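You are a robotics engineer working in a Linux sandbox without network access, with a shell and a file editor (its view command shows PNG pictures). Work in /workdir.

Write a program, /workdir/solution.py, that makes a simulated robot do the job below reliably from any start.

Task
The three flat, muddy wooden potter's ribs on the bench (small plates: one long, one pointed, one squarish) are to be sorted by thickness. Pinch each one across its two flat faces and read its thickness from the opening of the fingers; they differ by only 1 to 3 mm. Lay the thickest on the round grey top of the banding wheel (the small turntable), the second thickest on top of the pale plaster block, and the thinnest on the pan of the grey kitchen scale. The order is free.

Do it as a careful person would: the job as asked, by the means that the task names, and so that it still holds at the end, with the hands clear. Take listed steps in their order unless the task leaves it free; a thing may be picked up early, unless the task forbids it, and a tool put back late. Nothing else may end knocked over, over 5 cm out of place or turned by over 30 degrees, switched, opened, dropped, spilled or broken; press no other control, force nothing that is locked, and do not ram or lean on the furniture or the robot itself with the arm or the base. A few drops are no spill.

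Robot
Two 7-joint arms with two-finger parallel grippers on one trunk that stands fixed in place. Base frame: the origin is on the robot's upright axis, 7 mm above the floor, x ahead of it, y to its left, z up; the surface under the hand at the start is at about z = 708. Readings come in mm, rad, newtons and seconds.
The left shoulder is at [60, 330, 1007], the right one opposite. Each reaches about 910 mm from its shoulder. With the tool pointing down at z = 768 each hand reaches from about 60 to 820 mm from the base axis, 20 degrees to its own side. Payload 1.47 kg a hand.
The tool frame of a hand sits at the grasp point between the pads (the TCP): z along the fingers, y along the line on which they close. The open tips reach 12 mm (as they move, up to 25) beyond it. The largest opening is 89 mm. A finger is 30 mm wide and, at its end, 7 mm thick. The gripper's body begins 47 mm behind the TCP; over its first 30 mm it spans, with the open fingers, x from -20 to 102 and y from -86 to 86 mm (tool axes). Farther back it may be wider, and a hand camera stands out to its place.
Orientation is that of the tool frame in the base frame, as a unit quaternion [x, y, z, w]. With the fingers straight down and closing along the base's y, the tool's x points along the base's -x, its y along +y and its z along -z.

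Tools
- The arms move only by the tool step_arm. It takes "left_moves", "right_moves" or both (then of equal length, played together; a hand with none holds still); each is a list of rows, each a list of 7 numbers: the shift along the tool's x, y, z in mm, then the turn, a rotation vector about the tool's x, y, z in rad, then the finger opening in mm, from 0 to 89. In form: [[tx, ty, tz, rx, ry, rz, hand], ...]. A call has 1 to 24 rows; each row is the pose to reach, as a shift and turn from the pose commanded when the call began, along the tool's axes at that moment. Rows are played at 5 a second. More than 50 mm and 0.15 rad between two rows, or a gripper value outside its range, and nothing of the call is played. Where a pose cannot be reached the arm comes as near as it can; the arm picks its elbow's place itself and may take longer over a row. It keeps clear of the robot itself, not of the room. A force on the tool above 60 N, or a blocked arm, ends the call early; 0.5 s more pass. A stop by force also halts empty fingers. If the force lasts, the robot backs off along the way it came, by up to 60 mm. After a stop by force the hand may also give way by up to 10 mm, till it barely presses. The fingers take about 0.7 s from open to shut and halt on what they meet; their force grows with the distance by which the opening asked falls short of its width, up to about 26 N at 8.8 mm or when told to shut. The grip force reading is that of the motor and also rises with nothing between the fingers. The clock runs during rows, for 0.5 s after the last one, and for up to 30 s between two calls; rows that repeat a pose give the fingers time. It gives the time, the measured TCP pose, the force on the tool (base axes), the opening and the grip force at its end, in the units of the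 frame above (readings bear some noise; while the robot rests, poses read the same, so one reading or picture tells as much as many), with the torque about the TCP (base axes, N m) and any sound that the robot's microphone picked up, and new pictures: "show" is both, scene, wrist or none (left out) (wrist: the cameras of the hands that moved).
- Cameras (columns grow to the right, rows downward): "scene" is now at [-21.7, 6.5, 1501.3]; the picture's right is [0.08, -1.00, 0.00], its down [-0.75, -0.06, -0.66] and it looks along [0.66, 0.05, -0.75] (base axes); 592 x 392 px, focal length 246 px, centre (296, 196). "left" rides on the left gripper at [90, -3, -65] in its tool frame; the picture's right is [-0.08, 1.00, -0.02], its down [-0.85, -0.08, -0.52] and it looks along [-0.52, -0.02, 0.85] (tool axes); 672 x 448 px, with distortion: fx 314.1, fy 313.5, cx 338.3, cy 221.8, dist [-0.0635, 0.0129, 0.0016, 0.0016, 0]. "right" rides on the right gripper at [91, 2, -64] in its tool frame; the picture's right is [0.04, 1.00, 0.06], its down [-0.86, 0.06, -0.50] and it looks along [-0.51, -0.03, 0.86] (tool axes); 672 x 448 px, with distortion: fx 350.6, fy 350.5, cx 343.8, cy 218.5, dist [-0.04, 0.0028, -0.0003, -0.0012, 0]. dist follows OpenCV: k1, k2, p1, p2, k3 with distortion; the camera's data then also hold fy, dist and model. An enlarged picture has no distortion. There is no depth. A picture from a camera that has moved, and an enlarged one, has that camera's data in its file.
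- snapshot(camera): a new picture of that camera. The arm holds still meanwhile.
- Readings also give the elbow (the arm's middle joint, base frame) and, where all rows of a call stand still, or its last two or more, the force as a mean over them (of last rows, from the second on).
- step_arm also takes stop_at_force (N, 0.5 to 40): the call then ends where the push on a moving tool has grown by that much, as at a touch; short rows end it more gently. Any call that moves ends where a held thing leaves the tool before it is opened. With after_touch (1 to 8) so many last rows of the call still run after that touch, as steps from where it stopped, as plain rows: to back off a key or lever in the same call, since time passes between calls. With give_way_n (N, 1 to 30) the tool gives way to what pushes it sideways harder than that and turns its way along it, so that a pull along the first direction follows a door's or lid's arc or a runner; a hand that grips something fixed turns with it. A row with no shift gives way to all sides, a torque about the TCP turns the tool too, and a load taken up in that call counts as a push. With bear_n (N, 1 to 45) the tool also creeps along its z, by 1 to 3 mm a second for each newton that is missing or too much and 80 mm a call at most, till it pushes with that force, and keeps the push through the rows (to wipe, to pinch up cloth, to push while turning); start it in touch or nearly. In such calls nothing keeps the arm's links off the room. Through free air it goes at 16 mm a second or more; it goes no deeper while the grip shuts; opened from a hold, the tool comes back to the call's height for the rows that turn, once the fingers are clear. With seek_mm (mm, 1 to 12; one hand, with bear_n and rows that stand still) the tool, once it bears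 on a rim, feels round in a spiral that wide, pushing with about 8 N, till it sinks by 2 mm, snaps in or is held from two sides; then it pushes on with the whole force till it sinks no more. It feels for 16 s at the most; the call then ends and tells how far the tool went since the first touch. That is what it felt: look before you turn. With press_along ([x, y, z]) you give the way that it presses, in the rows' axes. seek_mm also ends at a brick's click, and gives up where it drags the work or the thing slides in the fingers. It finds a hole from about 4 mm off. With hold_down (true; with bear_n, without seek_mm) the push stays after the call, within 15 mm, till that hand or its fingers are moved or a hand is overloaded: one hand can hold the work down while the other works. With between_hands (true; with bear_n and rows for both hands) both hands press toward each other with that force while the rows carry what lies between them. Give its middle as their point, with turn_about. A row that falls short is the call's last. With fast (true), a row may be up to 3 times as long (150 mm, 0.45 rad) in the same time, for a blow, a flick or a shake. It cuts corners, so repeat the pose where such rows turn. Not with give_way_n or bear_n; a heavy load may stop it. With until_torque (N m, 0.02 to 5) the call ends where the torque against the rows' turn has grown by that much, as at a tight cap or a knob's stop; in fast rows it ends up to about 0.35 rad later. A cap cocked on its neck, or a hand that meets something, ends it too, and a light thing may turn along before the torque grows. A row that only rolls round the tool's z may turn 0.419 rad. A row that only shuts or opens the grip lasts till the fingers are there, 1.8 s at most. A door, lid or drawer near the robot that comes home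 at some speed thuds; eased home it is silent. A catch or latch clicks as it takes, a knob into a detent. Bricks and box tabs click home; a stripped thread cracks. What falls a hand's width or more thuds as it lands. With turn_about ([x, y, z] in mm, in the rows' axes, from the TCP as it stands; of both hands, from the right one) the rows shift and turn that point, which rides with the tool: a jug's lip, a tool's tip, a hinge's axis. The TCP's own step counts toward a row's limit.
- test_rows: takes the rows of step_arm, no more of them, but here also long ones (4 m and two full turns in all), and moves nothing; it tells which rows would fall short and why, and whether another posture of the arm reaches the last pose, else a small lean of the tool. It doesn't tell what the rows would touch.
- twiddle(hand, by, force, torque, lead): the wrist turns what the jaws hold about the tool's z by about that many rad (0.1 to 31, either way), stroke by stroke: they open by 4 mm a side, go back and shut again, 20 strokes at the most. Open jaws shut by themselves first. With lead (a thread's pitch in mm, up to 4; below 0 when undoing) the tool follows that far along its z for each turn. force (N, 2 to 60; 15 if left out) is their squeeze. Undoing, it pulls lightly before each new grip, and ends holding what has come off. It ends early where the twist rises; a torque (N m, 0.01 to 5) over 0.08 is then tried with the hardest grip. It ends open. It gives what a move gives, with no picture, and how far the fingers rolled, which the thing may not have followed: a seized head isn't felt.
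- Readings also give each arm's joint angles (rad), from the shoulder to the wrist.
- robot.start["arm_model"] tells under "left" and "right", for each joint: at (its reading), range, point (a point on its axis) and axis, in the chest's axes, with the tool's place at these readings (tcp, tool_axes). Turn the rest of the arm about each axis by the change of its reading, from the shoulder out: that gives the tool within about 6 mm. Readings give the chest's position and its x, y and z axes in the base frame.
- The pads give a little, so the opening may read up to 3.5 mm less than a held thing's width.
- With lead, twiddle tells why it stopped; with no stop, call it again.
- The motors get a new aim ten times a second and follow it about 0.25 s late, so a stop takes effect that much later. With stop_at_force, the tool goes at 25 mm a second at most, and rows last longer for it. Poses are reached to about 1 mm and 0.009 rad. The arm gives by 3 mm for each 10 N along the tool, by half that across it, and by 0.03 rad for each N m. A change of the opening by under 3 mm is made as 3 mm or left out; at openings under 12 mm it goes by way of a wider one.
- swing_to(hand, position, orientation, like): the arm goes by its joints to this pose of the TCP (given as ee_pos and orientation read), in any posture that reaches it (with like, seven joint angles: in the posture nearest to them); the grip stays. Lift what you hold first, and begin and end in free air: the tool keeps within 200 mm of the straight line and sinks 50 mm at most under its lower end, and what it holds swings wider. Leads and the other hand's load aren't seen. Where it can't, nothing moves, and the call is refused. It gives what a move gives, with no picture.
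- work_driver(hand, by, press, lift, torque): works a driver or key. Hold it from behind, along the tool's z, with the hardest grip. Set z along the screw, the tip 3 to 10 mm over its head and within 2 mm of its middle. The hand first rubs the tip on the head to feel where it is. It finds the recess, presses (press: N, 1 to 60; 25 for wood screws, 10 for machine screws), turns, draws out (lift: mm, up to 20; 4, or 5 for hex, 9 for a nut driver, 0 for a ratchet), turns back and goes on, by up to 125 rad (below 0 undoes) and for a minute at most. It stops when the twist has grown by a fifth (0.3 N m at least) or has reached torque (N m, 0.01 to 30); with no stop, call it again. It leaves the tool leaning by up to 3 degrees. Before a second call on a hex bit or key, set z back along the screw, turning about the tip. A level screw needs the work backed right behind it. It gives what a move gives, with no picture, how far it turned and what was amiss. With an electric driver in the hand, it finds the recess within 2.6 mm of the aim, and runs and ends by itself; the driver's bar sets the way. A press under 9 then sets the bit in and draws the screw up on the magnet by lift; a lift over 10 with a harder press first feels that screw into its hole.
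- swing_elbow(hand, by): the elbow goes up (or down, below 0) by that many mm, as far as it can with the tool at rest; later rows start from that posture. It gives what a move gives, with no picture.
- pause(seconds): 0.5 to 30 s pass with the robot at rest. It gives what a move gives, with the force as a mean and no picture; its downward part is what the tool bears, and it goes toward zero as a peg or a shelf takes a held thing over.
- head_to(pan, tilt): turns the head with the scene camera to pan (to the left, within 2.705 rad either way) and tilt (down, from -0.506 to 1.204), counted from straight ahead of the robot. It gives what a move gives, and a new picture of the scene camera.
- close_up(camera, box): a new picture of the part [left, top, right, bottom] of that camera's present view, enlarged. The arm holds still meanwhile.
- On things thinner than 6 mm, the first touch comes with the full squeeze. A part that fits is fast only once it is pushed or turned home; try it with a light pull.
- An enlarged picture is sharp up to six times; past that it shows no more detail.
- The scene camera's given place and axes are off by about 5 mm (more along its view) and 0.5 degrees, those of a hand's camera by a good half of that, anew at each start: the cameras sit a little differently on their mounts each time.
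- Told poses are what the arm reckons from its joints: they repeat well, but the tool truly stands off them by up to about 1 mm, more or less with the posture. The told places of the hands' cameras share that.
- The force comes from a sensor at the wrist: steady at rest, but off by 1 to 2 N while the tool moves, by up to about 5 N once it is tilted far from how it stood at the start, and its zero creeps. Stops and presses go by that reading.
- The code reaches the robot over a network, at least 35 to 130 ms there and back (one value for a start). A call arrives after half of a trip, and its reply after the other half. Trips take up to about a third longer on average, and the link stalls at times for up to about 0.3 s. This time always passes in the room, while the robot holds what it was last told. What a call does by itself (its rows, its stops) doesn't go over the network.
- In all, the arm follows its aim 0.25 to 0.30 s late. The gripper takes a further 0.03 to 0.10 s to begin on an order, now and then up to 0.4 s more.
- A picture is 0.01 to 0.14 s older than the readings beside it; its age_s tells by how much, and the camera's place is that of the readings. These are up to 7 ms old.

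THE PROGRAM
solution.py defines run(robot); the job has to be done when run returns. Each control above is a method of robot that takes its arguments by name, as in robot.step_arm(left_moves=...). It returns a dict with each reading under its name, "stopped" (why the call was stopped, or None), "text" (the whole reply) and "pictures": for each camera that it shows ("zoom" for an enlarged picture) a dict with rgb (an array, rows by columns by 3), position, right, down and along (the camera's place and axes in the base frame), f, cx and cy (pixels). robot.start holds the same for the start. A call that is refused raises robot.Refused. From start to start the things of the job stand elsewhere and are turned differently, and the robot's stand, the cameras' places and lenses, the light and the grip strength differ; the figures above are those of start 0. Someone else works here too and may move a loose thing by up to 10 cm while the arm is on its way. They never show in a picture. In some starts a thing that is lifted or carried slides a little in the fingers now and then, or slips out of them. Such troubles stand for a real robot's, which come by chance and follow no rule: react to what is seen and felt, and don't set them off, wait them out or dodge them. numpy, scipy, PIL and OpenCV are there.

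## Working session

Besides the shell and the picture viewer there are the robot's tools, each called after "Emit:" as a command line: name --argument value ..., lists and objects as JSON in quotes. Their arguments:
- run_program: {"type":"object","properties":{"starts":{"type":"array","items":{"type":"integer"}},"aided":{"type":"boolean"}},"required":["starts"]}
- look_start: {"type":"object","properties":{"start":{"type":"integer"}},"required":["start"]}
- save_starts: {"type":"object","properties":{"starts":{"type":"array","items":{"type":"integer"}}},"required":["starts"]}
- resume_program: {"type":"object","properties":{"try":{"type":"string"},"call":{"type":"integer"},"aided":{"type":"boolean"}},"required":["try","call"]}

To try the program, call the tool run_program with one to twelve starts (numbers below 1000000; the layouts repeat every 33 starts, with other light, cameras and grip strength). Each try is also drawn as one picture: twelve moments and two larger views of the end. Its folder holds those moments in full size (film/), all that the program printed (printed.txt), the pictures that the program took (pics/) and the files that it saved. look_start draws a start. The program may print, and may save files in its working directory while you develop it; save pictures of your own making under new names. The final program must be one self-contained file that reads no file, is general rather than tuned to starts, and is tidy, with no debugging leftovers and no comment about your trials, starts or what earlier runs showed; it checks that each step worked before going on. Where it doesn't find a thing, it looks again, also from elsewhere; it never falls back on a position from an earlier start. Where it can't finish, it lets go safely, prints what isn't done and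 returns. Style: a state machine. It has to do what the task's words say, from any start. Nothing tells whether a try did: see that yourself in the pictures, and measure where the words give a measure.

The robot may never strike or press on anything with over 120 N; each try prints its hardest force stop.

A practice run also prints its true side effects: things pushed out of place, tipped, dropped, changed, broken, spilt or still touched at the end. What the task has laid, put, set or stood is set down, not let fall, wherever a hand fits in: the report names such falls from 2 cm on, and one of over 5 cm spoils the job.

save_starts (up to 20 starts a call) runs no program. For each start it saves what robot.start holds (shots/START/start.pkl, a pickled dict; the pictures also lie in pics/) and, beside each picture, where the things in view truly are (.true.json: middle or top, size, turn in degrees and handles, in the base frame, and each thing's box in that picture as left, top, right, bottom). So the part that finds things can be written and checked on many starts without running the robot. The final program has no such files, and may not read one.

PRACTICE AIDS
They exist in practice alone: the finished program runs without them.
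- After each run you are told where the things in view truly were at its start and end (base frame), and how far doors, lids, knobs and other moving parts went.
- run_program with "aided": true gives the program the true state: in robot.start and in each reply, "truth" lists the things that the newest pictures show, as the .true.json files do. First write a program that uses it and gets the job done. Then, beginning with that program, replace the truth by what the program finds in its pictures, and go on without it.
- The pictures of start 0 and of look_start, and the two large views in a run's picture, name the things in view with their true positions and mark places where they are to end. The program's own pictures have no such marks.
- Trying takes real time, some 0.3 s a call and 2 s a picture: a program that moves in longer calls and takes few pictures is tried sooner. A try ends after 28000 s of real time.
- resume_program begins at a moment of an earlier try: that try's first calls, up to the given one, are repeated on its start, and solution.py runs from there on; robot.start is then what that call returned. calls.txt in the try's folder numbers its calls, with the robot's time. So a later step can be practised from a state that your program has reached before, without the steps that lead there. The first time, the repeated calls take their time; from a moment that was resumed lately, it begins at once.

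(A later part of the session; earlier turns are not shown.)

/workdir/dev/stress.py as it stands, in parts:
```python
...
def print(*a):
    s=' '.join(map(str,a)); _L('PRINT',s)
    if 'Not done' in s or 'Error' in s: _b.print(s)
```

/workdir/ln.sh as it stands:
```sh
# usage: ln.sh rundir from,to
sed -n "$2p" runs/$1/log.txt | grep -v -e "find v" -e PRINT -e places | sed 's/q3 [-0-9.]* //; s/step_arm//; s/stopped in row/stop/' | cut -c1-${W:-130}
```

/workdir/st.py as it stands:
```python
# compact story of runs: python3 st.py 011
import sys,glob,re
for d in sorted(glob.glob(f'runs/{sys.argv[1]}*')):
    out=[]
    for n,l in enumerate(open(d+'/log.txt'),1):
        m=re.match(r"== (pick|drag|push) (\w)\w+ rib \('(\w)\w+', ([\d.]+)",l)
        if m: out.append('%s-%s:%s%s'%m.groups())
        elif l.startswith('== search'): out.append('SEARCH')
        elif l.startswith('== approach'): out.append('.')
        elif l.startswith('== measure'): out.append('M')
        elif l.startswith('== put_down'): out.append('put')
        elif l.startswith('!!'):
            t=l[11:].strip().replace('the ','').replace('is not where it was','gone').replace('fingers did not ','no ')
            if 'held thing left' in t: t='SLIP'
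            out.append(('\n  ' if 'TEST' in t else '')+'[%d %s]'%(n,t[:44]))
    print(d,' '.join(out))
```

Emit:
run_program --starts '[11,12,13,14,16,17,19,22]' --aided true

```text
start 11: the program ran to its end; ended at 511 s after 334 calls; force stops 0; side effects: none; picture: runs/017_start11/film.png
truly, at the start (base frame, mm): long wooden rib middle [477.0, 198.0, 717.0], turned -114.0 degrees; banding wheel top [747.0, 118.0, 794.0], turned -93.0 degrees; pointed wooden rib middle [337.0, 71.0, 716.0], turned -172.0 degrees; plaster block middle [325.0, -353.0, 730.0], turned 81.0 degrees; square wooden rib middle [338.0, -167.0, 716.0], turned 66.0 degrees; kitchen scale pan top [674.0, -267.0, 731.0], turned -106.0 degrees; kitchen scale tare button middle [559.0, -292.0, 732.0], slid to -0.0 (shut 0.0, open 2.0); calliper leg middle [528.0, 28.0, 722.0], turned to 0.0 degrees (shut 0.0, open 70.0); lid callipers middle [545.0, -13.0, 716.0], turned -134.0 degrees; black slip brush middle [632.0, -456.0, 720.0], turned 6.0 degrees; kitchen scale middle [657.0, -262.0, 722.0], turned -106.0 degrees; red glaze brush middle [666.0, -416.0, 720.0], turned 9.0 degrees; banding wheel top middle [747.0, 118.0, 786.0], turned to -0.0 degrees (shut 0.0, open 360.0); middle-sized clay ball middle [627.0, 352.0, 744.0]; green slip bowl middle [688.0, -609.0, 742.0], turned -90.0 degrees; banding wheel middle [747.0, 118.0, 738.0], turned -93.0 degrees
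truly, at the end (base frame, mm): long wooden rib middle [750.0, 119.0, 798.0], turned 141.0 degrees; banding wheel top [747.0, 118.0, 794.0], turned -93.0 degrees; pointed wooden rib middle [322.0, -347.0, 750.0], turned 71.0 degrees; plaster block middle [325.0, -353.0, 730.0], turned 81.0 degrees; square wooden rib middle [669.0, -264.0, 734.0], turned -151.0 degrees; kitchen scale pan top [674.0, -267.0, 731.0], turned -106.0 degrees; wet clay dab middle [551.0, 651.0, 726.0]; muddy round sponge middle [584.0, 580.0, 725.0]
truly, parts that move: kitchen scale tare button slides from 0 (shut) to 2 (open) mm: -0 at the start, -0 to -0 on the way, -0 at the end; calliper leg turns from 0 (shut) to 70 (open) degrees: 0 at the start, 0 to 0 on the way, 0 at the end; banding wheel top turns from 0 (shut) to 360 (open) degrees: -0 at the start, -0 to 0.1 on the way, 0.1 at the end; top bench drawer slides from 0 (shut) to 360 (open) mm: 0 at the start, 0 to 0 on the way, 0 at the end; middle bench drawer slides from 0 (shut) to 360 (open) mm: 0 at the start, 0 to 0 on the way, 0 at the end; left cupboard door turns from 0 (shut) to 100 (open) degrees: 0 at the start, 0 to 0 on the way, 0 at the end
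PICK: the long rib is not where it was
Across the long rib the fingers read 8.1 mm.
PUT_DOWN: stopped in row 11 (left hand): the held thing left the tool; the commanded pose is now the measured one
Across the pointed rib the fingers read 5.9 mm.
PUT_DOWN: stopped in row 24 (left hand): the held thing left the tool; the commanded pose is now the measured one
HAND_OVER: stopped in row 5 (left hand): the held thing left the tool; the commanded pose is now the measured one
HAND_OVER: stopped in row 11 (left hand): the held thing left the tool; the commanded pose is now the measured one
Across the squarish rib the fingers read 5.1 mm.
DELIVER: stopped in row 10 (right hand): the held thing left the tool; the commanded pose is now the measured one
The long rib lies on the banding wheel.
The pointed rib lies on the plaster block.
The squarish rib lies on the kitchen scale.

start 12: the program ran to its end; ended at 354 s after 231 calls; force stops 0; side effects: none; picture: runs/017_start12/film.png
truly, at the start (base frame, mm): long wooden rib middle [384.0, 154.0, 727.0], turned 10.0 degrees; banding wheel top [735.0, 121.0, 804.0], turned -112.0 degrees; pointed wooden rib middle [399.0, 19.0, 726.0], turned 58.0 degrees; plaster block middle [297.0, -252.0, 740.0], turned -169.0 degrees; square wooden rib middle [438.0, -115.0, 725.0], turned 56.0 degrees; kitchen scale pan top [642.0, -195.0, 741.0], turned -84.0 degrees; calliper leg middle [513.0, 106.0, 731.0], turned to 0.0 degrees (shut 0.0, open 70.0); lid callipers middle [557.0, 103.0, 726.0], turned -72.0 degrees; kitchen scale tare button middle [544.0, -261.0, 742.0], slid to -0.0 (shut 0.0, open 2.0); banding wheel top middle [735.0, 121.0, 795.0], turned to -0.0 degrees (shut 0.0, open 360.0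); kitchen scale middle [624.0, -197.0, 732.0], turned -84.0 degrees; red glaze brush middle [602.0, -339.0, 729.0], turned -12.0 degrees; middle-sized clay ball middle [648.0, 359.0, 754.0]; banding wheel middle [735.0, 121.0, 748.0], turned -112.0 degrees; black slip brush middle [582.0, -446.0, 729.0], turned 1.0 degrees; top bench drawer middle [471.0, 252.0, 582.0], slid to 0.0 (shut 0.0, open 360.0)
truly, at the end (base frame, mm): long wooden rib middle [737.0, 124.0, 808.0], turned 141.0 degrees; banding wheel top [735.0, 121.0, 804.0], turned -112.0 degrees; pointed wooden rib middle [298.0, -258.0, 760.0], turned -177.0 degrees; plaster block middle [298.0, -252.0, 740.0], turned -169.0 degrees; square wooden rib middle [647.0, -197.0, 743.0], turned 31.0 degrees; kitchen scale pan top [642.0, -195.0, 741.0], turned -84.0 degrees; wet clay dab middle [600.0, 663.0, 735.0]; green slip bowl middle [624.0, -604.0, 751.0], turned -95.0 degrees; black slip brush middle [582.0, -446.0, 729.0], turned 1.0 degrees; muddy round sponge middle [626.0, 590.0, 734.0]
truly, parts that move: calliper leg turns from 0 (shut) to 70 (open) degrees: 0 at the start, 0 to 0 on the way, 0 at the end; kitchen scale tare button slides from 0 (shut) to 2 (open) mm: -0 at the start, -0 to -0 on the way, -0 at the end; banding wheel top turns from 0 (shut) to 360 (open) degrees: -0 at the start, -0 to -0 on the way, 0 at the end; top bench drawer slides from 0 (shut) to 360 (open) mm: 0 at the start, 0 to 0 on the way, 0 at the end; left cupboard door turns from 0 (shut) to 100 (open) degrees: 0 at the start, 0 to 0 on the way, 0 at the end; middle bench drawer slides from 0 (shut) to 360 (open) mm: -0 at the start, -0 to -0 on the way, -0 at the end
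PICK: the long rib is not where it was
Across the long rib the fingers read 8.2 mm.
Across the pointed rib the fingers read 6.1 mm.
Across the squarish rib the fingers read 4.8 mm.
The long rib lies on the banding wheel.
The pointed rib lies on the plaster block.
The squarish rib lies on the kitchen scale.

start 13: the program ran to its end; ended at 1522 s after 892 calls; force stops 0; side effects: none; picture: runs/017_start13/film.png
truly, at the start (base frame, mm): long wooden rib middle [472.0, 206.0, 710.0], turned 65.0 degrees; banding wheel top [777.0, 186.0, 787.0], turned -96.0 degrees; pointed wooden rib middle [334.0, 73.0, 709.0], turned 102.0 degrees; plaster block middle [392.0, -366.0, 723.0], turned 102.0 degrees; square wooden rib middle [456.0, -21.0, 709.0], turned 62.0 degrees; kitchen scale pan top [721.0, -151.0, 724.0], turned -65.0 degrees; kitchen scale tare button middle [649.0, -245.0, 726.0], slid to -0.0 (shut 0.0, open 2.0); calliper leg middle [535.0, 59.0, 715.0], turned to 0.0 degrees (shut 0.0, open 70.0); kitchen scale middle [704.0, -159.0, 715.0], turned -65.0 degrees; lid callipers middle [566.0, 27.0, 709.0], turned -114.0 degrees; red glaze brush middle [693.0, -345.0, 713.0], turned -8.0 degrees; black slip brush middle [686.0, -409.0, 713.0], turned 8.0 degrees; middle-sized clay ball middle [646.0, 398.0, 737.0]; banding wheel top middle [777.0, 186.0, 779.0], turned to -0.0 degrees (shut 0.0, open 360.0)
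truly, at the end (base frame, mm): long wooden rib middle [471.0, 204.0, 710.0], turned 66.0 degrees; banding wheel top [777.0, 186.0, 787.0], turned -96.0 degrees; pointed wooden rib middle [334.0, 74.0, 709.0], turned 102.0 degrees; plaster block middle [392.0, -366.0, 723.0], turned 102.0 degrees; square wooden rib middle [456.0, -21.0, 709.0], turned 62.0 degrees; kitchen scale pan top [721.0, -151.0, 724.0], turned -65.0 degrees; wet clay dab middle [558.0, 693.0, 719.0]; muddy round sponge middle [593.0, 624.0, 718.0]
truly, parts that move: kitchen scale tare button slides from 0 (shut) to 2 (open) mm: -0 at the start, -0 to -0 on the way, -0 at the end; calliper leg turns from 0 (shut) to 70 (open) degrees: 0 at the start, 0 to 0 on the way, 0 at the end; banding wheel top turns from 0 (shut) to 360 (open) degrees: -0 at the start, -0 to -0 on the way, -0 at the end; left cupboard door turns from 0 (shut) to 100 (open) degrees: 0 at the start, 0 to 0 on the way, 0 at the end; top bench drawer slides from 0 (shut) to 360 (open) mm: 0 at the start, 0 to 0 on the way, 0 at the end; middle bench drawer slides from 0 (shut) to 360 (open) mm: -0 at the start, -0 to -0 on the way, -0 at the end
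Across the long rib the fingers read 7.9 mm.
Across the pointed rib the fingers read 5.9 mm.
PICK: the fingers did not get down beside the squarish rib
PICK: the fingers did not get down beside the squarish rib
PICK: the fingers did not get down beside the squarish rib
PICK: the fingers did not get down beside the squarish rib
PICK: the fingers did not get down beside the squarish rib
PICK: the fingers did not get down beside the squarish rib
PICK: the fingers did not get down beside the squarish rib
PICK: the fingers did not get down beside the squarish rib
PICK: the fingers did not get down beside the squarish rib
PICK: the fingers did not get down beside the squarish rib
PICK: the fingers did not get down beside the squarish rib
PICK: the fingers did not get down beside the squarish rib
PICK: the fingers did not get down beside the squarish rib
PICK: the fingers did not get down beside the squarish rib
PICK: the fingers did not get down beside the squarish rib
PICK: the fingers did not get down beside the squarish rib
PICK: the fingers did not get down beside the squarish rib
PICK: the fingers did not get down beside the squarish rib
PICK: the fingers did not get down beside the squarish rib
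PICK: the fingers did not get down beside the squarish rib
PICK: the fingers did not get down beside the squarish rib
PICK: the fingers did not get down beside the squarish rib
PICK: the fingers did not get down beside the squarish rib
PICK: the fingers did not get down beside the squarish rib
PICK: the fingers did not get down beside the squarish rib
PICK: the fingers did not get down beside the squarish rib
PICK: the fingers did not get down beside the squarish rib
PICK: the fingers did not get down beside the squarish rib
PICK: the fingers did not get down beside the squarish rib
PICK: the fingers did not get down beside the squarish rib
PICK: the fingers did not get down beside the squarish rib
PICK: the fingers did not get down beside the squarish rib
PICK: the fingers did not get down beside the squarish rib
PICK: the fingers did not get down beside the squarish rib
PICK: the fingers did not get down beside the squarish rib
PICK: the fingers did not get down beside the squarish rib
PLAN: what is left to do is out of sight or out of reach
PLAN: what is left to do is out of sight or out of reach
Not done: the long rib is not on its place.
Not done: the pointed rib is not on its place.
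Not done: the squarish rib is not measured.

start 14: the program ran to its end; ended at 371 s after 236 calls; force stops 0; side effects: none; picture: runs/017_start14/film.png
truly, at the start (base frame, mm): long wooden rib middle [523.0, 213.0, 721.0], turned 51.0 degrees; banding wheel top [791.0, 119.0, 798.0], turned -84.0 degrees; pointed wooden rib middle [401.0, 64.0, 720.0], turned -71.0 degrees; plaster block middle [404.0, -402.0, 734.0], turned -128.0 degrees; square wooden rib middle [507.0, -153.0, 720.0], turned -81.0 degrees; kitchen scale pan top [693.0, -221.0, 735.0], turned -87.0 degrees; calliper leg middle [540.0, 67.0, 725.0], turned to 0.0 degrees (shut 0.0, open 70.0); lid callipers middle [577.0, 43.0, 720.0], turned -100.0 degrees; kitchen scale tare button middle [592.0, -282.0, 736.0], slid to -0.0 (shut 0.0, open 2.0); banding wheel top middle [791.0, 119.0, 790.0], turned to -0.0 degrees (shut 0.0, open 360.0); kitchen scale middle [675.0, -222.0, 726.0], turned -87.0 degrees; banding wheel middle [791.0, 119.0, 742.0], turned -84.0 degrees; middle-sized clay ball middle [711.0, 353.0, 748.0]; top bench drawer middle [533.0, 248.0, 577.0], slid to 0.0 (shut 0.0, open 360.0)
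truly, at the end (base frame, mm): long wooden rib middle [794.0, 115.0, 802.0], turned -38.0 degrees; banding wheel top [791.0, 119.0, 798.0], turned -84.0 degrees; pointed wooden rib middle [405.0, -408.0, 754.0], turned -138.0 degrees; plaster block middle [404.0, -402.0, 734.0], turned -128.0 degrees; square wooden rib middle [688.0, -221.0, 738.0], turned -148.0 degrees; kitchen scale pan top [693.0, -221.0, 735.0], turned -87.0 degrees
truly, parts that move: calliper leg turns from 0 (shut) to 70 (open) degrees: 0 at the start, 0 to 0 on the way, 0 at the end; kitchen scale tare button slides from 0 (shut) to 2 (open) mm: -0 at the start, -0 to -0 on the way, -0 at the end; banding wheel top turns from 0 (shut) to 360 (open) degrees: -0 at the start, -0.1 to -0 on the way, -0.1 at the end; top bench drawer slides from 0 (shut) to 360 (open) mm: 0 at the start, 0 to 0 on the way, 0 at the end; left cupboard door turns from 0 (shut) to 100 (open) degrees: 0 at the start, 0 to 0 on the way, 0 at the end; middle bench drawer slides from 0 (shut) to 360 (open) mm: 0 at the start, 0 to 0 on the way, 0 at the end; right cupboard door turns from 0 (shut) to 100 (open) degrees: 0 at the start, 0 to 0 on the way, 0 at the end
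PICK: the long rib is not where it was
Across the long rib the fingers read 8.0 mm.
Across the pointed rib the fingers read 6.0 mm.
Across the squarish rib the fingers read 5.3 mm.
The long rib lies on the banding wheel.
The pointed rib lies on the plaster block.
The squarish rib lies on the kitchen scale.

start 16: the program ran to its end; ended at 610 s after 389 calls; force stops 0; side effects: none; picture: runs/017_start16/film.png
truly, at the start (base frame, mm): long wooden rib middle [509.0, 237.0, 718.0], turned -132.0 degrees; banding wheel top [806.0, 142.0, 794.0], turned -78.0 degrees; pointed wooden rib middle [384.0, 182.0, 717.0], turned 29.0 degrees; plaster block middle [449.0, -228.0, 731.0], turned -87.0 degrees; square wooden rib middle [481.0, 48.0, 716.0], turned -34.0 degrees; kitchen scale pan top [714.0, -95.0, 732.0], turned -80.0 degrees; kitchen scale tare button middle [621.0, -166.0, 733.0], slid to -0.0 (shut 0.0, open 2.0); kitchen scale middle [696.0, -98.0, 723.0], turned -80.0 degrees; calliper leg middle [611.0, 178.0, 722.0], turned to 0.0 degrees (shut 0.0, open 70.0); lid callipers middle [655.0, 170.0, 716.0], turned -78.0 degrees; middle-sized clay ball middle [680.0, 351.0, 745.0]
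truly, at the end (base frame, mm): long wooden rib middle [803.0, 137.0, 798.0], turned -34.0 degrees; banding wheel top [806.0, 142.0, 794.0], turned -78.0 degrees; pointed wooden rib middle [452.0, -229.0, 751.0], turned 83.0 degrees; plaster block middle [449.0, -228.0, 731.0], turned -87.0 degrees; square wooden rib middle [718.0, -95.0, 734.0], turned 39.0 degrees; kitchen scale pan top [714.0, -95.0, 732.0], turned -80.0 degrees; kitchen scale tare button middle [621.0, -166.0, 733.0], slid to -0.0 (shut 0.0, open 2.0); kitchen scale middle [696.0, -98.0, 723.0], turned -80.0 degrees; red glaze brush middle [702.0, -394.0, 720.0], turned -10.0 degrees; black slip brush middle [692.0, -457.0, 720.0], turned 6.0 degrees; wet clay dab middle [602.0, 649.0, 726.0]
truly, parts that move: kitchen scale tare button slides from 0 (shut) to 2 (open) mm: -0 at the start, -0 to -0 on the way, -0 at the end; calliper leg turns from 0 (shut) to 70 (open) degrees: 0 at the start, 0 to 0 on the way, 0 at the end; top bench drawer slides from 0 (shut) to 360 (open) mm: 0 at the start, 0 to 0 on the way, 0 at the end; left cupboard door turns from 0 (shut) to 100 (open) degrees: 0 at the start, 0 to 0 on the way, 0 at the end; banding wheel top turns from 0 (shut) to 360 (open) degrees: -0 at the start, -0.1 to -0 on the way, -0.1 at the end; middle bench drawer slides from 0 (shut) to 360 (open) mm: -0 at the start, -0 to -0 on the way, -0 at the end
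HAND_OVER: stopped in row 5 (left hand): the held thing left the tool; the commanded pose is now the measured one
Across the long rib the fingers read 8.1 mm.
Across the pointed rib the fingers read 6.0 mm.
HAND_OVER: stopped in row 12 (left hand): the held thing left the tool; the commanded pose is now the measured one
HAND_OVER: stopped in row 18 (left hand): the held thing left the tool; the commanded pose is now the measured one
Across the squarish rib the fingers read 5.2 mm.
PICK: stopped in row 3 (left hand): the held thing left the tool; the commanded pose is now the measured one
DELIVER: stopped in row 17 (right hand): the held thing left the tool; the commanded pose is now the measured one
PICK: the pointed rib has left the fingers
DELIVER: stopped in row 15 (right hand): the held thing left the tool; the commanded pose is now the measured one
The long rib lies on the banding wheel.
The pointed rib lies on the plaster block.
The squarish rib lies on the kitchen scale.

start 17: the program ran to its end; ended at 414 s after 269 calls; force stops 0; side effects: none; picture: runs/017_start17/film.png
truly, at the start (base frame, mm): long wooden rib middle [432.0, 115.0, 720.0], turned -130.0 degrees; banding wheel top [738.0, 130.0, 797.0], turned -110.0 degrees; pointed wooden rib middle [312.0, 57.0, 719.0], turned -28.0 degrees; plaster block middle [425.0, -409.0, 733.0], turned -159.0 degrees; square wooden rib middle [368.0, -43.0, 718.0], turned 154.0 degrees; kitchen scale pan top [627.0, -207.0, 734.0], turned -90.0 degrees; kitchen scale tare button middle [523.0, -261.0, 735.0], slid to -0.0 (shut 0.0, open 2.0); kitchen scale middle [609.0, -206.0, 725.0], turned -90.0 degrees; calliper leg middle [553.0, 122.0, 724.0], turned to 0.0 degrees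 (shut 0.0, open 70.0); lid callipers middle [571.0, 82.0, 719.0], turned -134.0 degrees; red glaze brush middle [606.0, -401.0, 722.0], turned -13.0 degrees; black slip brush middle [593.0, -464.0, 722.0], turned 3.0 degrees
truly, at the end (base frame, mm): long wooden rib middle [740.0, 132.0, 801.0], turned 142.0 degrees; banding wheel top [738.0, 130.0, 797.0], turned -110.0 degrees; pointed wooden rib middle [421.0, -411.0, 753.0], turned -170.0 degrees; plaster block middle [425.0, -409.0, 733.0], turned -159.0 degrees; square wooden rib middle [618.0, -207.0, 736.0], turned -146.0 degrees; kitchen scale pan top [627.0, -207.0, 734.0], turned -90.0 degrees; wet clay dab middle [564.0, 645.0, 729.0]; muddy round sponge middle [593.0, 573.0, 727.0]
truly, parts that move: kitchen scale tare button slides from 0 (shut) to 2 (open) mm: -0 at the start, -0 to -0 on the way, -0 at the end; calliper leg turns from 0 (shut) to 70 (open) degrees: 0 at the start, 0 to 0 on the way, 0 at the end; top bench drawer slides from 0 (shut) to 360 (open) mm: 0 at the start, 0 to 0 on the way, 0 at the end; banding wheel top turns from 0 (shut) to 360 (open) degrees: -0 at the start, -0 to -0 on the way, 0 at the end; middle bench drawer slides from 0 (shut) to 360 (open) mm: 0 at the start, 0 to 0 on the way, 0 at the end; left cupboard door turns from 0 (shut) to 100 (open) degrees: 0 at the start, 0 to 0 on the way, 0 at the end
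PICK: the long rib is not where it was
Across the long rib the fingers read 8.0 mm.
Across the pointed rib the fingers read 6.1 mm.
Across the squarish rib the fingers read 5.1 mm.
PUT_DOWN: stopped in row 24 (left hand): the held thing left the tool; the commanded pose is now the measured one
DELIVER: stopped in row 14 (right hand): the held thing left the tool; the commanded pose is now the measured one
APPROACH: the pointed rib is not where it was
The long rib lies on the banding wheel.
The pointed rib lies on the plaster block.
The squarish rib lies on the kitchen scale.

start 19: the program ran to its end; ended at 618 s after 399 calls; force stops 0; side effects: none; picture: runs/017_start19/film.png
truly, at the start (base frame, mm): long wooden rib middle [418.0, 177.0, 712.0], turned -136.0 degrees; banding wheel top [749.0, 216.0, 789.0], turned -72.0 degrees; pointed wooden rib middle [326.0, 143.0, 711.0], turned 73.0 degrees; plaster block middle [358.0, -349.0, 725.0], turned -33.0 degrees; square wooden rib middle [449.0, -44.0, 711.0], turned 171.0 degrees; kitchen scale pan top [725.0, -117.0, 726.0], turned -66.0 degrees; calliper leg middle [531.0, 70.0, 717.0], turned to 0.0 degrees (shut 0.0, open 70.0); lid callipers middle [571.0, 51.0, 711.0], turned -94.0 degrees; kitchen scale tare button middle [652.0, -209.0, 727.0], slid to -0.0 (shut 0.0, open 2.0); banding wheel top middle [749.0, 216.0, 781.0], turned to -0.0 degrees (shut 0.0, open 360.0); kitchen scale middle [708.0, -124.0, 717.0], turned -66.0 degrees; banding wheel middle [749.0, 216.0, 733.0], turned -72.0 degrees; middle-sized clay ball middle [630.0, 427.0, 739.0]; red glaze brush middle [708.0, -313.0, 715.0], turned -6.0 degrees
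truly, at the end (base frame, mm): long wooden rib middle [752.0, 219.0, 793.0], turned 150.0 degrees; banding wheel top [749.0, 216.0, 789.0], turned -72.0 degrees; pointed wooden rib middle [358.0, -348.0, 745.0], turned 136.0 degrees; plaster block middle [358.0, -349.0, 725.0], turned -33.0 degrees; square wooden rib middle [730.0, -118.0, 729.0], turned 37.0 degrees; kitchen scale pan top [725.0, -117.0, 726.0], turned -66.0 degrees; kitchen scale tare button middle [652.0, -209.0, 727.0], slid to -0.0 (shut 0.0, open 2.0); black slip brush middle [703.0, -378.0, 715.0], turned 10.0 degrees; red glaze brush middle [708.0, -313.0, 715.0], turned -6.0 degrees; wet clay dab middle [529.0, 718.0, 721.0]; muddy round sponge middle [568.0, 651.0, 720.0]
truly, parts that move: calliper leg turns from 0 (shut) to 70 (open) degrees: 0 at the start, 0 to 0 on the way, 0 at the end; kitchen scale tare button slides from 0 (shut) to 2 (open) mm: -0 at the start, -0 to -0 on the way, -0 at the end; banding wheel top turns from 0 (shut) to 360 (open) degrees: -0 at the start, -0.2 to -0 on the way, -0.2 at the end; top bench drawer slides from 0 (shut) to 360 (open) mm: 0 at the start, 0 to 0 on the way, 0 at the end; left cupboard door turns from 0 (shut) to 100 (open) degrees: 0 at the start, 0 to 0 on the way, 0 at the end; middle bench drawer slides from 0 (shut) to 360 (open) mm: 0 at the start, 0 to 0 on the way, 0 at the end; right cupboard door turns from 0 (shut) to 100 (open) degrees: 0 at the start, 0 to 0 on the way, 0 at the end
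PICK: the long rib is not where it was
PICK: the long rib has left the fingers
Across the long rib the fingers read 8.1 mm.
Across the pointed rib the fingers read 6.0 mm.
Across the squarish rib the fingers read 4.9 mm.
DELIVER: stopped in row 8 (left hand): the held thing left the tool; the commanded pose is now the measured one
DELIVER: stopped in row 1 (right hand): the held thing left the tool; the commanded pose is now the measured one
PICK: stopped in row 3 (left hand): the held thing left the tool; the commanded pose is now the measured one
PICK: the squarish rib has left the fingers
DELIVER: stopped in row 5 (right hand): the held thing left the tool; the commanded pose is now the measured one
The long rib lies on the banding wheel.
The pointed rib lies on the plaster block.
The squarish rib lies on the kitchen scale.

start 22: the program ran to its end; ended at 347 s after 220 calls; force stops 0; side effects: none; picture: runs/017_start22/film.png
truly, at the start (base frame, mm): long wooden rib middle [492.0, 234.0, 714.0], turned 101.0 degrees; banding wheel top [786.0, 110.0, 791.0], turned -101.0 degrees; pointed wooden rib middle [378.0, 28.0, 713.0], turned 62.0 degrees; plaster block middle [402.0, -316.0, 727.0], turned 61.0 degrees; square wooden rib middle [490.0, -113.0, 713.0], turned 137.0 degrees; kitchen scale pan top [708.0, -258.0, 728.0], turned -90.0 degrees; kitchen scale tare button middle [603.0, -312.0, 729.0], slid to -0.0 (shut 0.0, open 2.0); calliper leg middle [519.0, -20.0, 718.0], turned to 0.0 degrees (shut 0.0, open 70.0); lid callipers middle [563.0, -13.0, 713.0], turned -59.0 degrees; kitchen scale middle [690.0, -257.0, 719.0], turned -90.0 degrees; red glaze brush middle [673.0, -421.0, 717.0], turned -12.0 degrees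; banding wheel top middle [786.0, 110.0, 783.0], turned to -0.0 degrees (shut 0.0, open 360.0); middle-sized clay ball middle [675.0, 324.0, 741.0]; black slip brush middle [662.0, -485.0, 717.0], turned 4.0 degrees
truly, at the end (base frame, mm): long wooden rib middle [786.0, 112.0, 795.0], turned 136.0 degrees; banding wheel top [786.0, 110.0, 791.0], turned -101.0 degrees; pointed wooden rib middle [401.0, -310.0, 747.0], turned 51.0 degrees; plaster block middle [402.0, -316.0, 727.0], turned 61.0 degrees; square wooden rib middle [701.0, -255.0, 731.0], turned -153.0 degrees; kitchen scale pan top [708.0, -258.0, 728.0], turned -90.0 degrees; wet clay dab middle [607.0, 624.0, 723.0]
truly, parts that move: kitchen scale tare button slides from 0 (shut) to 2 (open) mm: -0 at the start, -0 to -0 on the way, -0 at the end; calliper leg turns from 0 (shut) to 70 (open) degrees: 0 at the start, 0 to 0 on the way, 0 at the end; banding wheel top turns from 0 (shut) to 360 (open) degrees: -0 at the start, -0 to -0 on the way, 0 at the end; top bench drawer slides from 0 (shut) to 360 (open) mm: 0 at the start, 0 to 0 on the way, 0 at the end; middle bench drawer slides from 0 (shut) to 360 (open) mm: 0 at the start, 0 to 0 on the way, 0 at the end; left cupboard door turns from 0 (shut) to 100 (open) degrees: 0 at the start, 0 to 0 on the way, 0 at the end
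Across the long rib the fingers read 7.9 mm.
Across the pointed rib the fingers read 6.1 mm.
Across the squarish rib the fingers read 5.0 mm.
The long rib lies on the banding wheel.
The pointed rib lies on the plaster block.
The squarish rib lies on the kitchen scale.
```

```bash
cd /workdir; python3 st.py 017
```

```text
runs/017_start11 . . pick-l:l0.0 [40 long rib gone] . . pick-l:l0.0 M put [114 SLIP] . . pick-p:l0.0 M put [192 SLIP] . . pick-s:l0.0 [239 SLIP] . . pick-s:l0.0 [284 SLIP] . . pick-s:l0.0 M put . . . pick-p:r0.0 [416 SLIP] . . . pick-l:l0.1 . pick-p:r0.0 . . pick-s:r0.0
runs/017_start12 . pick-l:l0.0 [35 long rib gone] . . pick-l:l0.0 M put . pick-p:l0.0 M put . pick-s:l0.0 M put . pick-l:l0.1 . . pick-p:r0.0 . pick-s:r0.0
runs/017_start13 . pick-l:l0.0 M put . pick-p:l0.0 M put . pick-s:l0.0 [162 no get down beside squarish rib] . pick-s:l0.0 [192 no get down beside squarish rib] . pick-s:l0.0 [222 no get down beside squarish rib] . drag-s:r0.0 . pick-s:l0.0 [276 no get down beside squarish rib] . pick-s:l0.0 [306 no get down beside squarish rib] . pick-s:l0.0 [334 no get down beside squarish rib] . . drag-s:r0.0 . pick-s:l0.0 [395 no get down beside squarish rib] . pick-s:l0.0 [425 no get down beside squarish rib] . pick-s:l0.0 [455 no get down beside squarish rib] . drag-s:r0.0 . pick-s:l0.0 [510 no get down beside squarish rib] . pick-s:l0.0 [539 no get down beside squarish rib] . pick-s:l0.0 [567 no get down beside squarish rib] . drag-s:r0.0 . pick-s:l0.0 [621 no get down beside squarish rib] . pick-s:l0.0 [651 no get down beside squarish rib] . pick-s:l0.0 [681 no get down beside squarish rib] . drag-s:r0.0 . pick-s:l0.0 [736 no get down beside squarish rib] . pick-s:l0.0 [766 no get down beside squarish rib] . pick-s:l0.0 [796 no get down beside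 squarish rib] . drag-s:r0.0 . pick-s:l0.0 [853 no get down beside squarish rib] . pick-s:l0.0 [882 no get down beside squarish rib] . pick-s:l0.0 [912 no get down beside squarish rib] . drag-s:r0.0 . pick-s:l0.0 [969 no get down beside squarish rib] . pick-s:l0.0 [999 no get down beside squarish rib] . pick-s:l0.0 [1029 no get down beside squarish rib] . drag-s:r0.0 . pick-s:l0.0 [1086 no get down beside squarish rib] . pick-s:l0.0 [1116 no get down beside squarish rib] . pick-s:l0.0 [1145 no get down beside squarish rib] . drag-s:r0.0 . pick-s:l0.0 [1199 no get down beside squarish rib] . pick-s:l0.0 [1229 no get down beside squarish rib] . pick-s:l0.0 [1259 no get down beside squarish rib] . . drag-s:r0.0 . pick-s:l0.0 [1318 no get down beside squarish rib] . pick-s:l0.0 [1348 no get down beside squarish rib] . pick-s:l0.0 [1378 no get down beside squarish rib] . drag-s:r0.0 . pick-s:l0.0 [1434 no get down beside squarish rib] . pick-s:l0.0 [1464 no get down beside squarish rib] . pick-s:l0.0 [1494 no get down beside squarish rib] . [1530 what is left to do is out of sight or out of] [1545 what is left to do is out of sight or out of]
runs/017_start14 . . pick-l:l0.0 [42 long rib gone] . . pick-l:l0.0 M put . . pick-p:l0.0 M put . . pick-s:l0.0 M put . pick-l:l0.2 . pick-p:r0.0 . pick-s:r0.1
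runs/017_start16 . . pick-l:l0.0 [56 SLIP] . pick-l:l0.0 M put . pick-p:l0.0 M put . pick-s:l0.0 [230 SLIP] . pick-s:l0.0 [271 SLIP] . pick-s:l0.0 M put . pick-l:l0.2 [376 SLIP] . pick-l:l0.2 . . pick-p:r0.0 [483 SLIP] . pick-p:r0.0 [528 pointed rib has left fingers] . pick-p:r0.0 [582 SLIP] . pick-s:r0.0 . . pick-p:r0.0
runs/017_start17 . pick-l:l0.0 [35 long rib gone] . . pick-l:l0.0 M put . pick-p:l0.0 M put . pick-s:l0.0 M put [230 SLIP] . pick-l:l0.1 . pick-p:r0.0 [330 SLIP] . pick-p:r0.0 . [416 pointed rib gone] . pick-s:r0.0
runs/017_start19 . . pick-l:l0.0 [41 long rib gone] . pick-l:l0.0 [75 long rib has left fingers] . pick-l:l0.0 M put . . pick-p:l0.0 M put . . pick-s:l0.0 M put . pick-l:l0.0 [319 SLIP] . . pick-p:r0.0 . . pick-s:r0.0 [425 SLIP] . . . pick-l:l0.0 [488 SLIP] . . pick-l:l0.0 . . pick-s:r0.0 [604 squarish rib has left fingers] . . pick-s:r0.0 [675 SLIP] . . pick-s:r0.0
runs/017_start22 . . pick-l:l0.0 M put . . pick-p:l0.0 M put . . pick-s:l0.0 M put . pick-l:l0.2 . pick-p:r0.0 . pick-s:r0.0
```

```bash
cd /workdir; sed -n 8,24p runs/017_start13/log.txt | grep -v "#" | cut -c1-330; sed -n 146,162p runs/017_start13/log.txt | grep -v "#" | cut -c1-100; c=$(sed -n 140,162p runs/017_start13/log.txt | grep -o "find v[0-9]* r60" | tail -1| cut -d' ' -f2 | tr -dc 0-9);  cd dev; python3 rv.py 017_start13:$c 017_start13:0; cd ..; sed -n 398,416p runs/017_start17/log.txt | grep -v "#" | cut -c1-100
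```

```text
    find v0 r700 bandi(761.9,180.5) yaw-0 sz0.97 lv0 s0.84  
    find v0 r700 plast(379.1,-357.0) yaw102 sz1.00 lv0 s0.63 next 0.47 
    find v0 r700 kitch(706.7,-148.6) yaw25 sz1.00 lv0 s0.74 next 0.48 
    find v0 r700 long (462.1,201.7) yaw65 sz1.02 lv0 s0.80 next 0.57 
    find v0 r59 long (400.2,-330.0) yaw150F sz0.97 lv34 s0.40 next 0.35 
    find v0 r700 point(327.7,70.5) yaw101 sz1.04 lv0 s0.83 next 0.53 
    find v0 r59 point(337.4,-357.0) yaw166 sz0.99 lv34 s0.43 next 0.36 
    find v0 r700 squar(442.9,-22.2) yaw62 sz1.00 lv0 s0.79 next 0.52 
   places ['bandi(761.9,180.5) yaw-0 sz0.97 lv0 s0.84', 'kitch(706.7,-148.6) yaw25 sz1.00 lv0 s0.74', 'plast(379.1,-357.0) yaw102 sz1.00 lv0 s0.63', 'point(327.7,70.5) yaw101 sz1.04 lv0 s0.83', 'long (462.1,201.7) yaw65 sz1.02 lv0 s0.80', 'squar(442.9,-22.2) yaw62 sz1.00 lv0 s0.79']
== plan None None bench 705.9 cpu 8
== approach long rib ('left', 0.0) bench 705.9 cpu 8
     TRUE pointe [334.0, 74.0, 709.0] 102.0 0
== plan pointed rib ('left', 0.0) bench 705.9 cpu 10
== approach squarish rib ('left', 0.0) bench 705.9 cpu 10
    find v9 r60 squar(449.1,-23.6) yaw62 sz1.00 lv0 s0.84 next 0.30 
    again squar(449.1,-23.6) yaw62 sz1.00 lv0 s0.84 slope 0.00 d 6.3
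== pick squarish rib ('left', 0.0) bench 705.9 cpu 10
    find v10 r30 squar(448.1,-24.6) yaw61 sz0.98 lv0 s0.86 next 0.36 
    again squar(448.2,-24.5) yaw61 sz0.98 lv0 s0.86 slope 0.00 d 1.3
!! SETBACK the fingers did not get down beside the squarish rib
    find v36 r700 point(544.1,-305.3) yaw-65F sz0.91 lv0 s0.36 next 0.35 
    find v36 r59 point(424.2,-415.6) yaw-168 sz1.09 lv34 s0.37 next 0.33 
    find v36 r142 point(535.0,-287.3) yaw62 sz0.91 lv18 s0.34 next 0.33 
   places ['bandi(748.9,139.5) yaw1 sz0.98 lv0 s0.92', 'kitch(631.7,-203.5) yaw-0 sz1.03 lv0 s0.78',
== plan pointed rib ('right', 0.0) bench 716.2 cpu 42
== inspect squarish rib ('right', 0.0) bench 716.2 cpu 42
    find v37 r700 kitch(628.4,-207.9) yaw-0 sz1.00 lv0 s0.76 next 0.33 
    find v37 r700 point(513.8,-369.8) yaw157F sz1.09 lv0 s0.45 next 0.37 
    find v37 r59 point(489.3,-423.1) yaw151F sz0.91 lv34 s0.19 next 0.18 
    find v37 r142 point(487.4,-219.9) yaw-154F sz1.00 lv18 s0.33 next 0.32 
   places ['bandi(748.9,139.5) yaw1 sz0.98 lv0 s0.92', 'squar(382.8,-42.3) yaw-177 sz1.02 lv0 s0.84'
== plan squarish rib ('right', 0.0) bench 716.2 cpu 45
== approach pointed rib ('right', 0.0) bench 716.2 cpu 46
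    find v38 r60 point(606.8,-394.8) yaw101F sz0.95 lv0 s0.39 next 0.37 
    find v38 r60 point(595.5,-390.4) yaw54 sz1.09 lv0 s0.40 next 0.39 
    again point(595.5,-390.4) yaw54 sz1.09 lv0 s0.40 slope 0.00 d 7.4
!! SETBACK the pointed rib is not where it was
```

View /workdir/a.png

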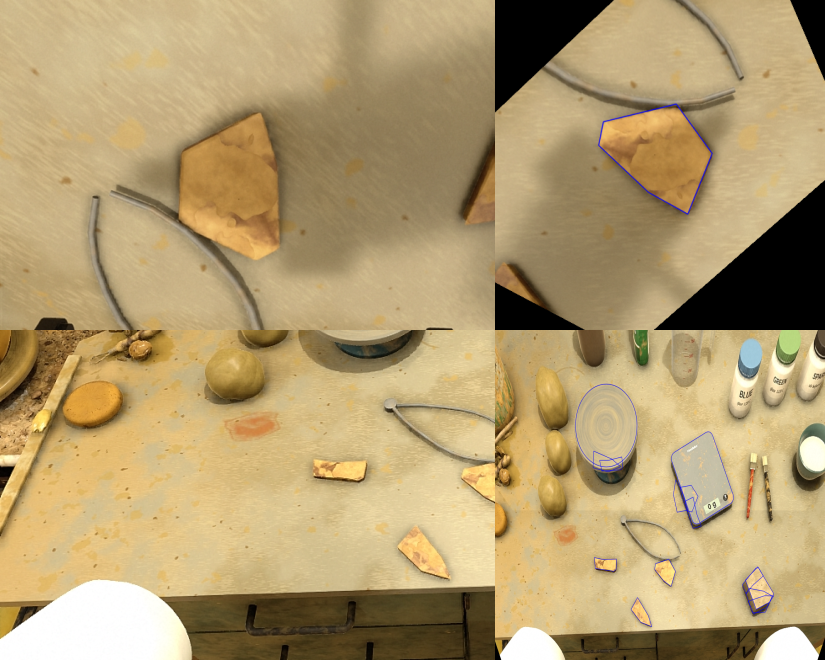

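```bash
cd /workdir; sh ln.sh 017_start13 157,161 | cut -c1-100; sh ln.sh 017_start13 220,221 | cut -c1-100; sh ln.sh 017_start13 238,252 | cut -c1-100; python3 - <<'EOF'
import glob,re
# how far each drag moved its rib
for d in sorted(glob.glob('runs/01[1-6]*')):
    L=open(d+'/log.txt').read().split('\n'); T={}; out=[]; cur=None
    for l in L:
        m=re.match(r'\s+TRUE (.{4}).. \[([-\d.]+), ([-\d.]+), ([-\d.]+)\] ([-\d.]+) (\d+)',l)
        if m: T[m[1]]=(complex(float(m[2]),float(m[3])),int(m[6]))
        if l.startswith('=='):
            if cur and cur[1][1] in (0,180): out.append('%s%.0f'%(cur[0][0],abs(T[cur[0]][0]-cur[1][0])))
            cur=(l[8:12],T[l[8:12]]) if l.startswith('== drag') else None
    if out: print(d,*out)
EOF
```

```text
  #95 164.9  l [450.3, -24.8, 751.9] op 76.8 F [0.2, 0.2, 0.2] g 0.0 q7 -1.64  
    again squar(448.2,-24.5) yaw61 sz0.98 lv0 s0.86 slope 0.00 d 1.3
  #97 165.8  l [449.8, -26.0, 747.3] op 76.8 F [0.2, 0.1, 0.1] g 0.1 q7 -1.68  
  #98 168.1  l [449.3, -26.3, 732.9] op 77.2 F [0.4, 0.2, 0.9] g 0.2 q7 -1.67 stop 9 (left hand): th
  #131 219.0  l [455.1, -21.7, 747.4] op 66.9 F [-0.1, 0.0, 0.1] g 0.1 q7 1.45  
  #132 221.2  l [455.4, -22.1, 735.6] op 67.1 F [0.2, 0.1, 0.5] g 0.1 q7 1.45 stop 8 (left hand): th
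== plan squarish rib ('left', 0.0) bench 705.9 cpu 34
== approach squarish rib ('right', 0.0) bench 705.9 cpu 34
  #142 240.4  r [279.6, -570.7, 1022.1] op 88.4 F [0.1, 0.0, 0.1] g 0.0 q7 0.00  
  #143 243.6 swing_to r [446.9, -23.0, 849.7] op 88.4 F [-0.3, -0.1, 0.1] g 0.1 q7 0.01  
    again squar(454.8,-22.9) yaw62 sz0.98 lv0 s0.84 slope 0.00 d 8.0
== drag squarish rib ('right', 0.0) bench 705.9 cpu 34
  #145 246.4  r [446.8, -22.0, 850.0] op 0.0 F [-0.1, 0.0, 0.1] g 17.2 q7 0.00  
  #146 250.8  r [454.5, -23.2, 755.6] op 0.0 F [0.2, 0.3, 0.2] g 16.9 q7 0.00  
  #147 253.4  r [455.2, -23.6, 735.7] op 0.0 F [-0.2, 0.1, 0.2] g 17.1 q7 0.00 stop 10 (right hand):
  #148 257.9  r [411.3, -21.8, 735.2] op 0.0 F [1.1, 0.4, 4.9] g 17.0 q7 0.06  
  #149 259.3  r [409.8, -23.2, 757.7] op 0.0 F [-0.4, 0.1, 0.1] g 17.3 q7 0.06  
  #150 260.8  r [409.8, -23.6, 851.5] op 0.0 F [-0.4, 0.2, 0.4] g 17.2 q7 0.05  
== survey squarish rib ('right', 0.0) bench 705.9 cpu 34
  #151 263.4 swing_to r [279.3, -570.3, 1021.8] op 0.0 F [-0.1, 0.1, 0.1] g 16.9 q7 -0.00  
runs/012_start10 p43 p45 s43 l43 s45
runs/014_start10 p45 s40 l5
runs/014_start3 l46 s45 l45 l0 l44 l0 l0 p46 p45
runs/015_start3 p46 l46 s46 s44 p45 p46
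runs/016_start18 p45 p45 l45
runs/016_start3 p46 s46 p45 p45 l45
```

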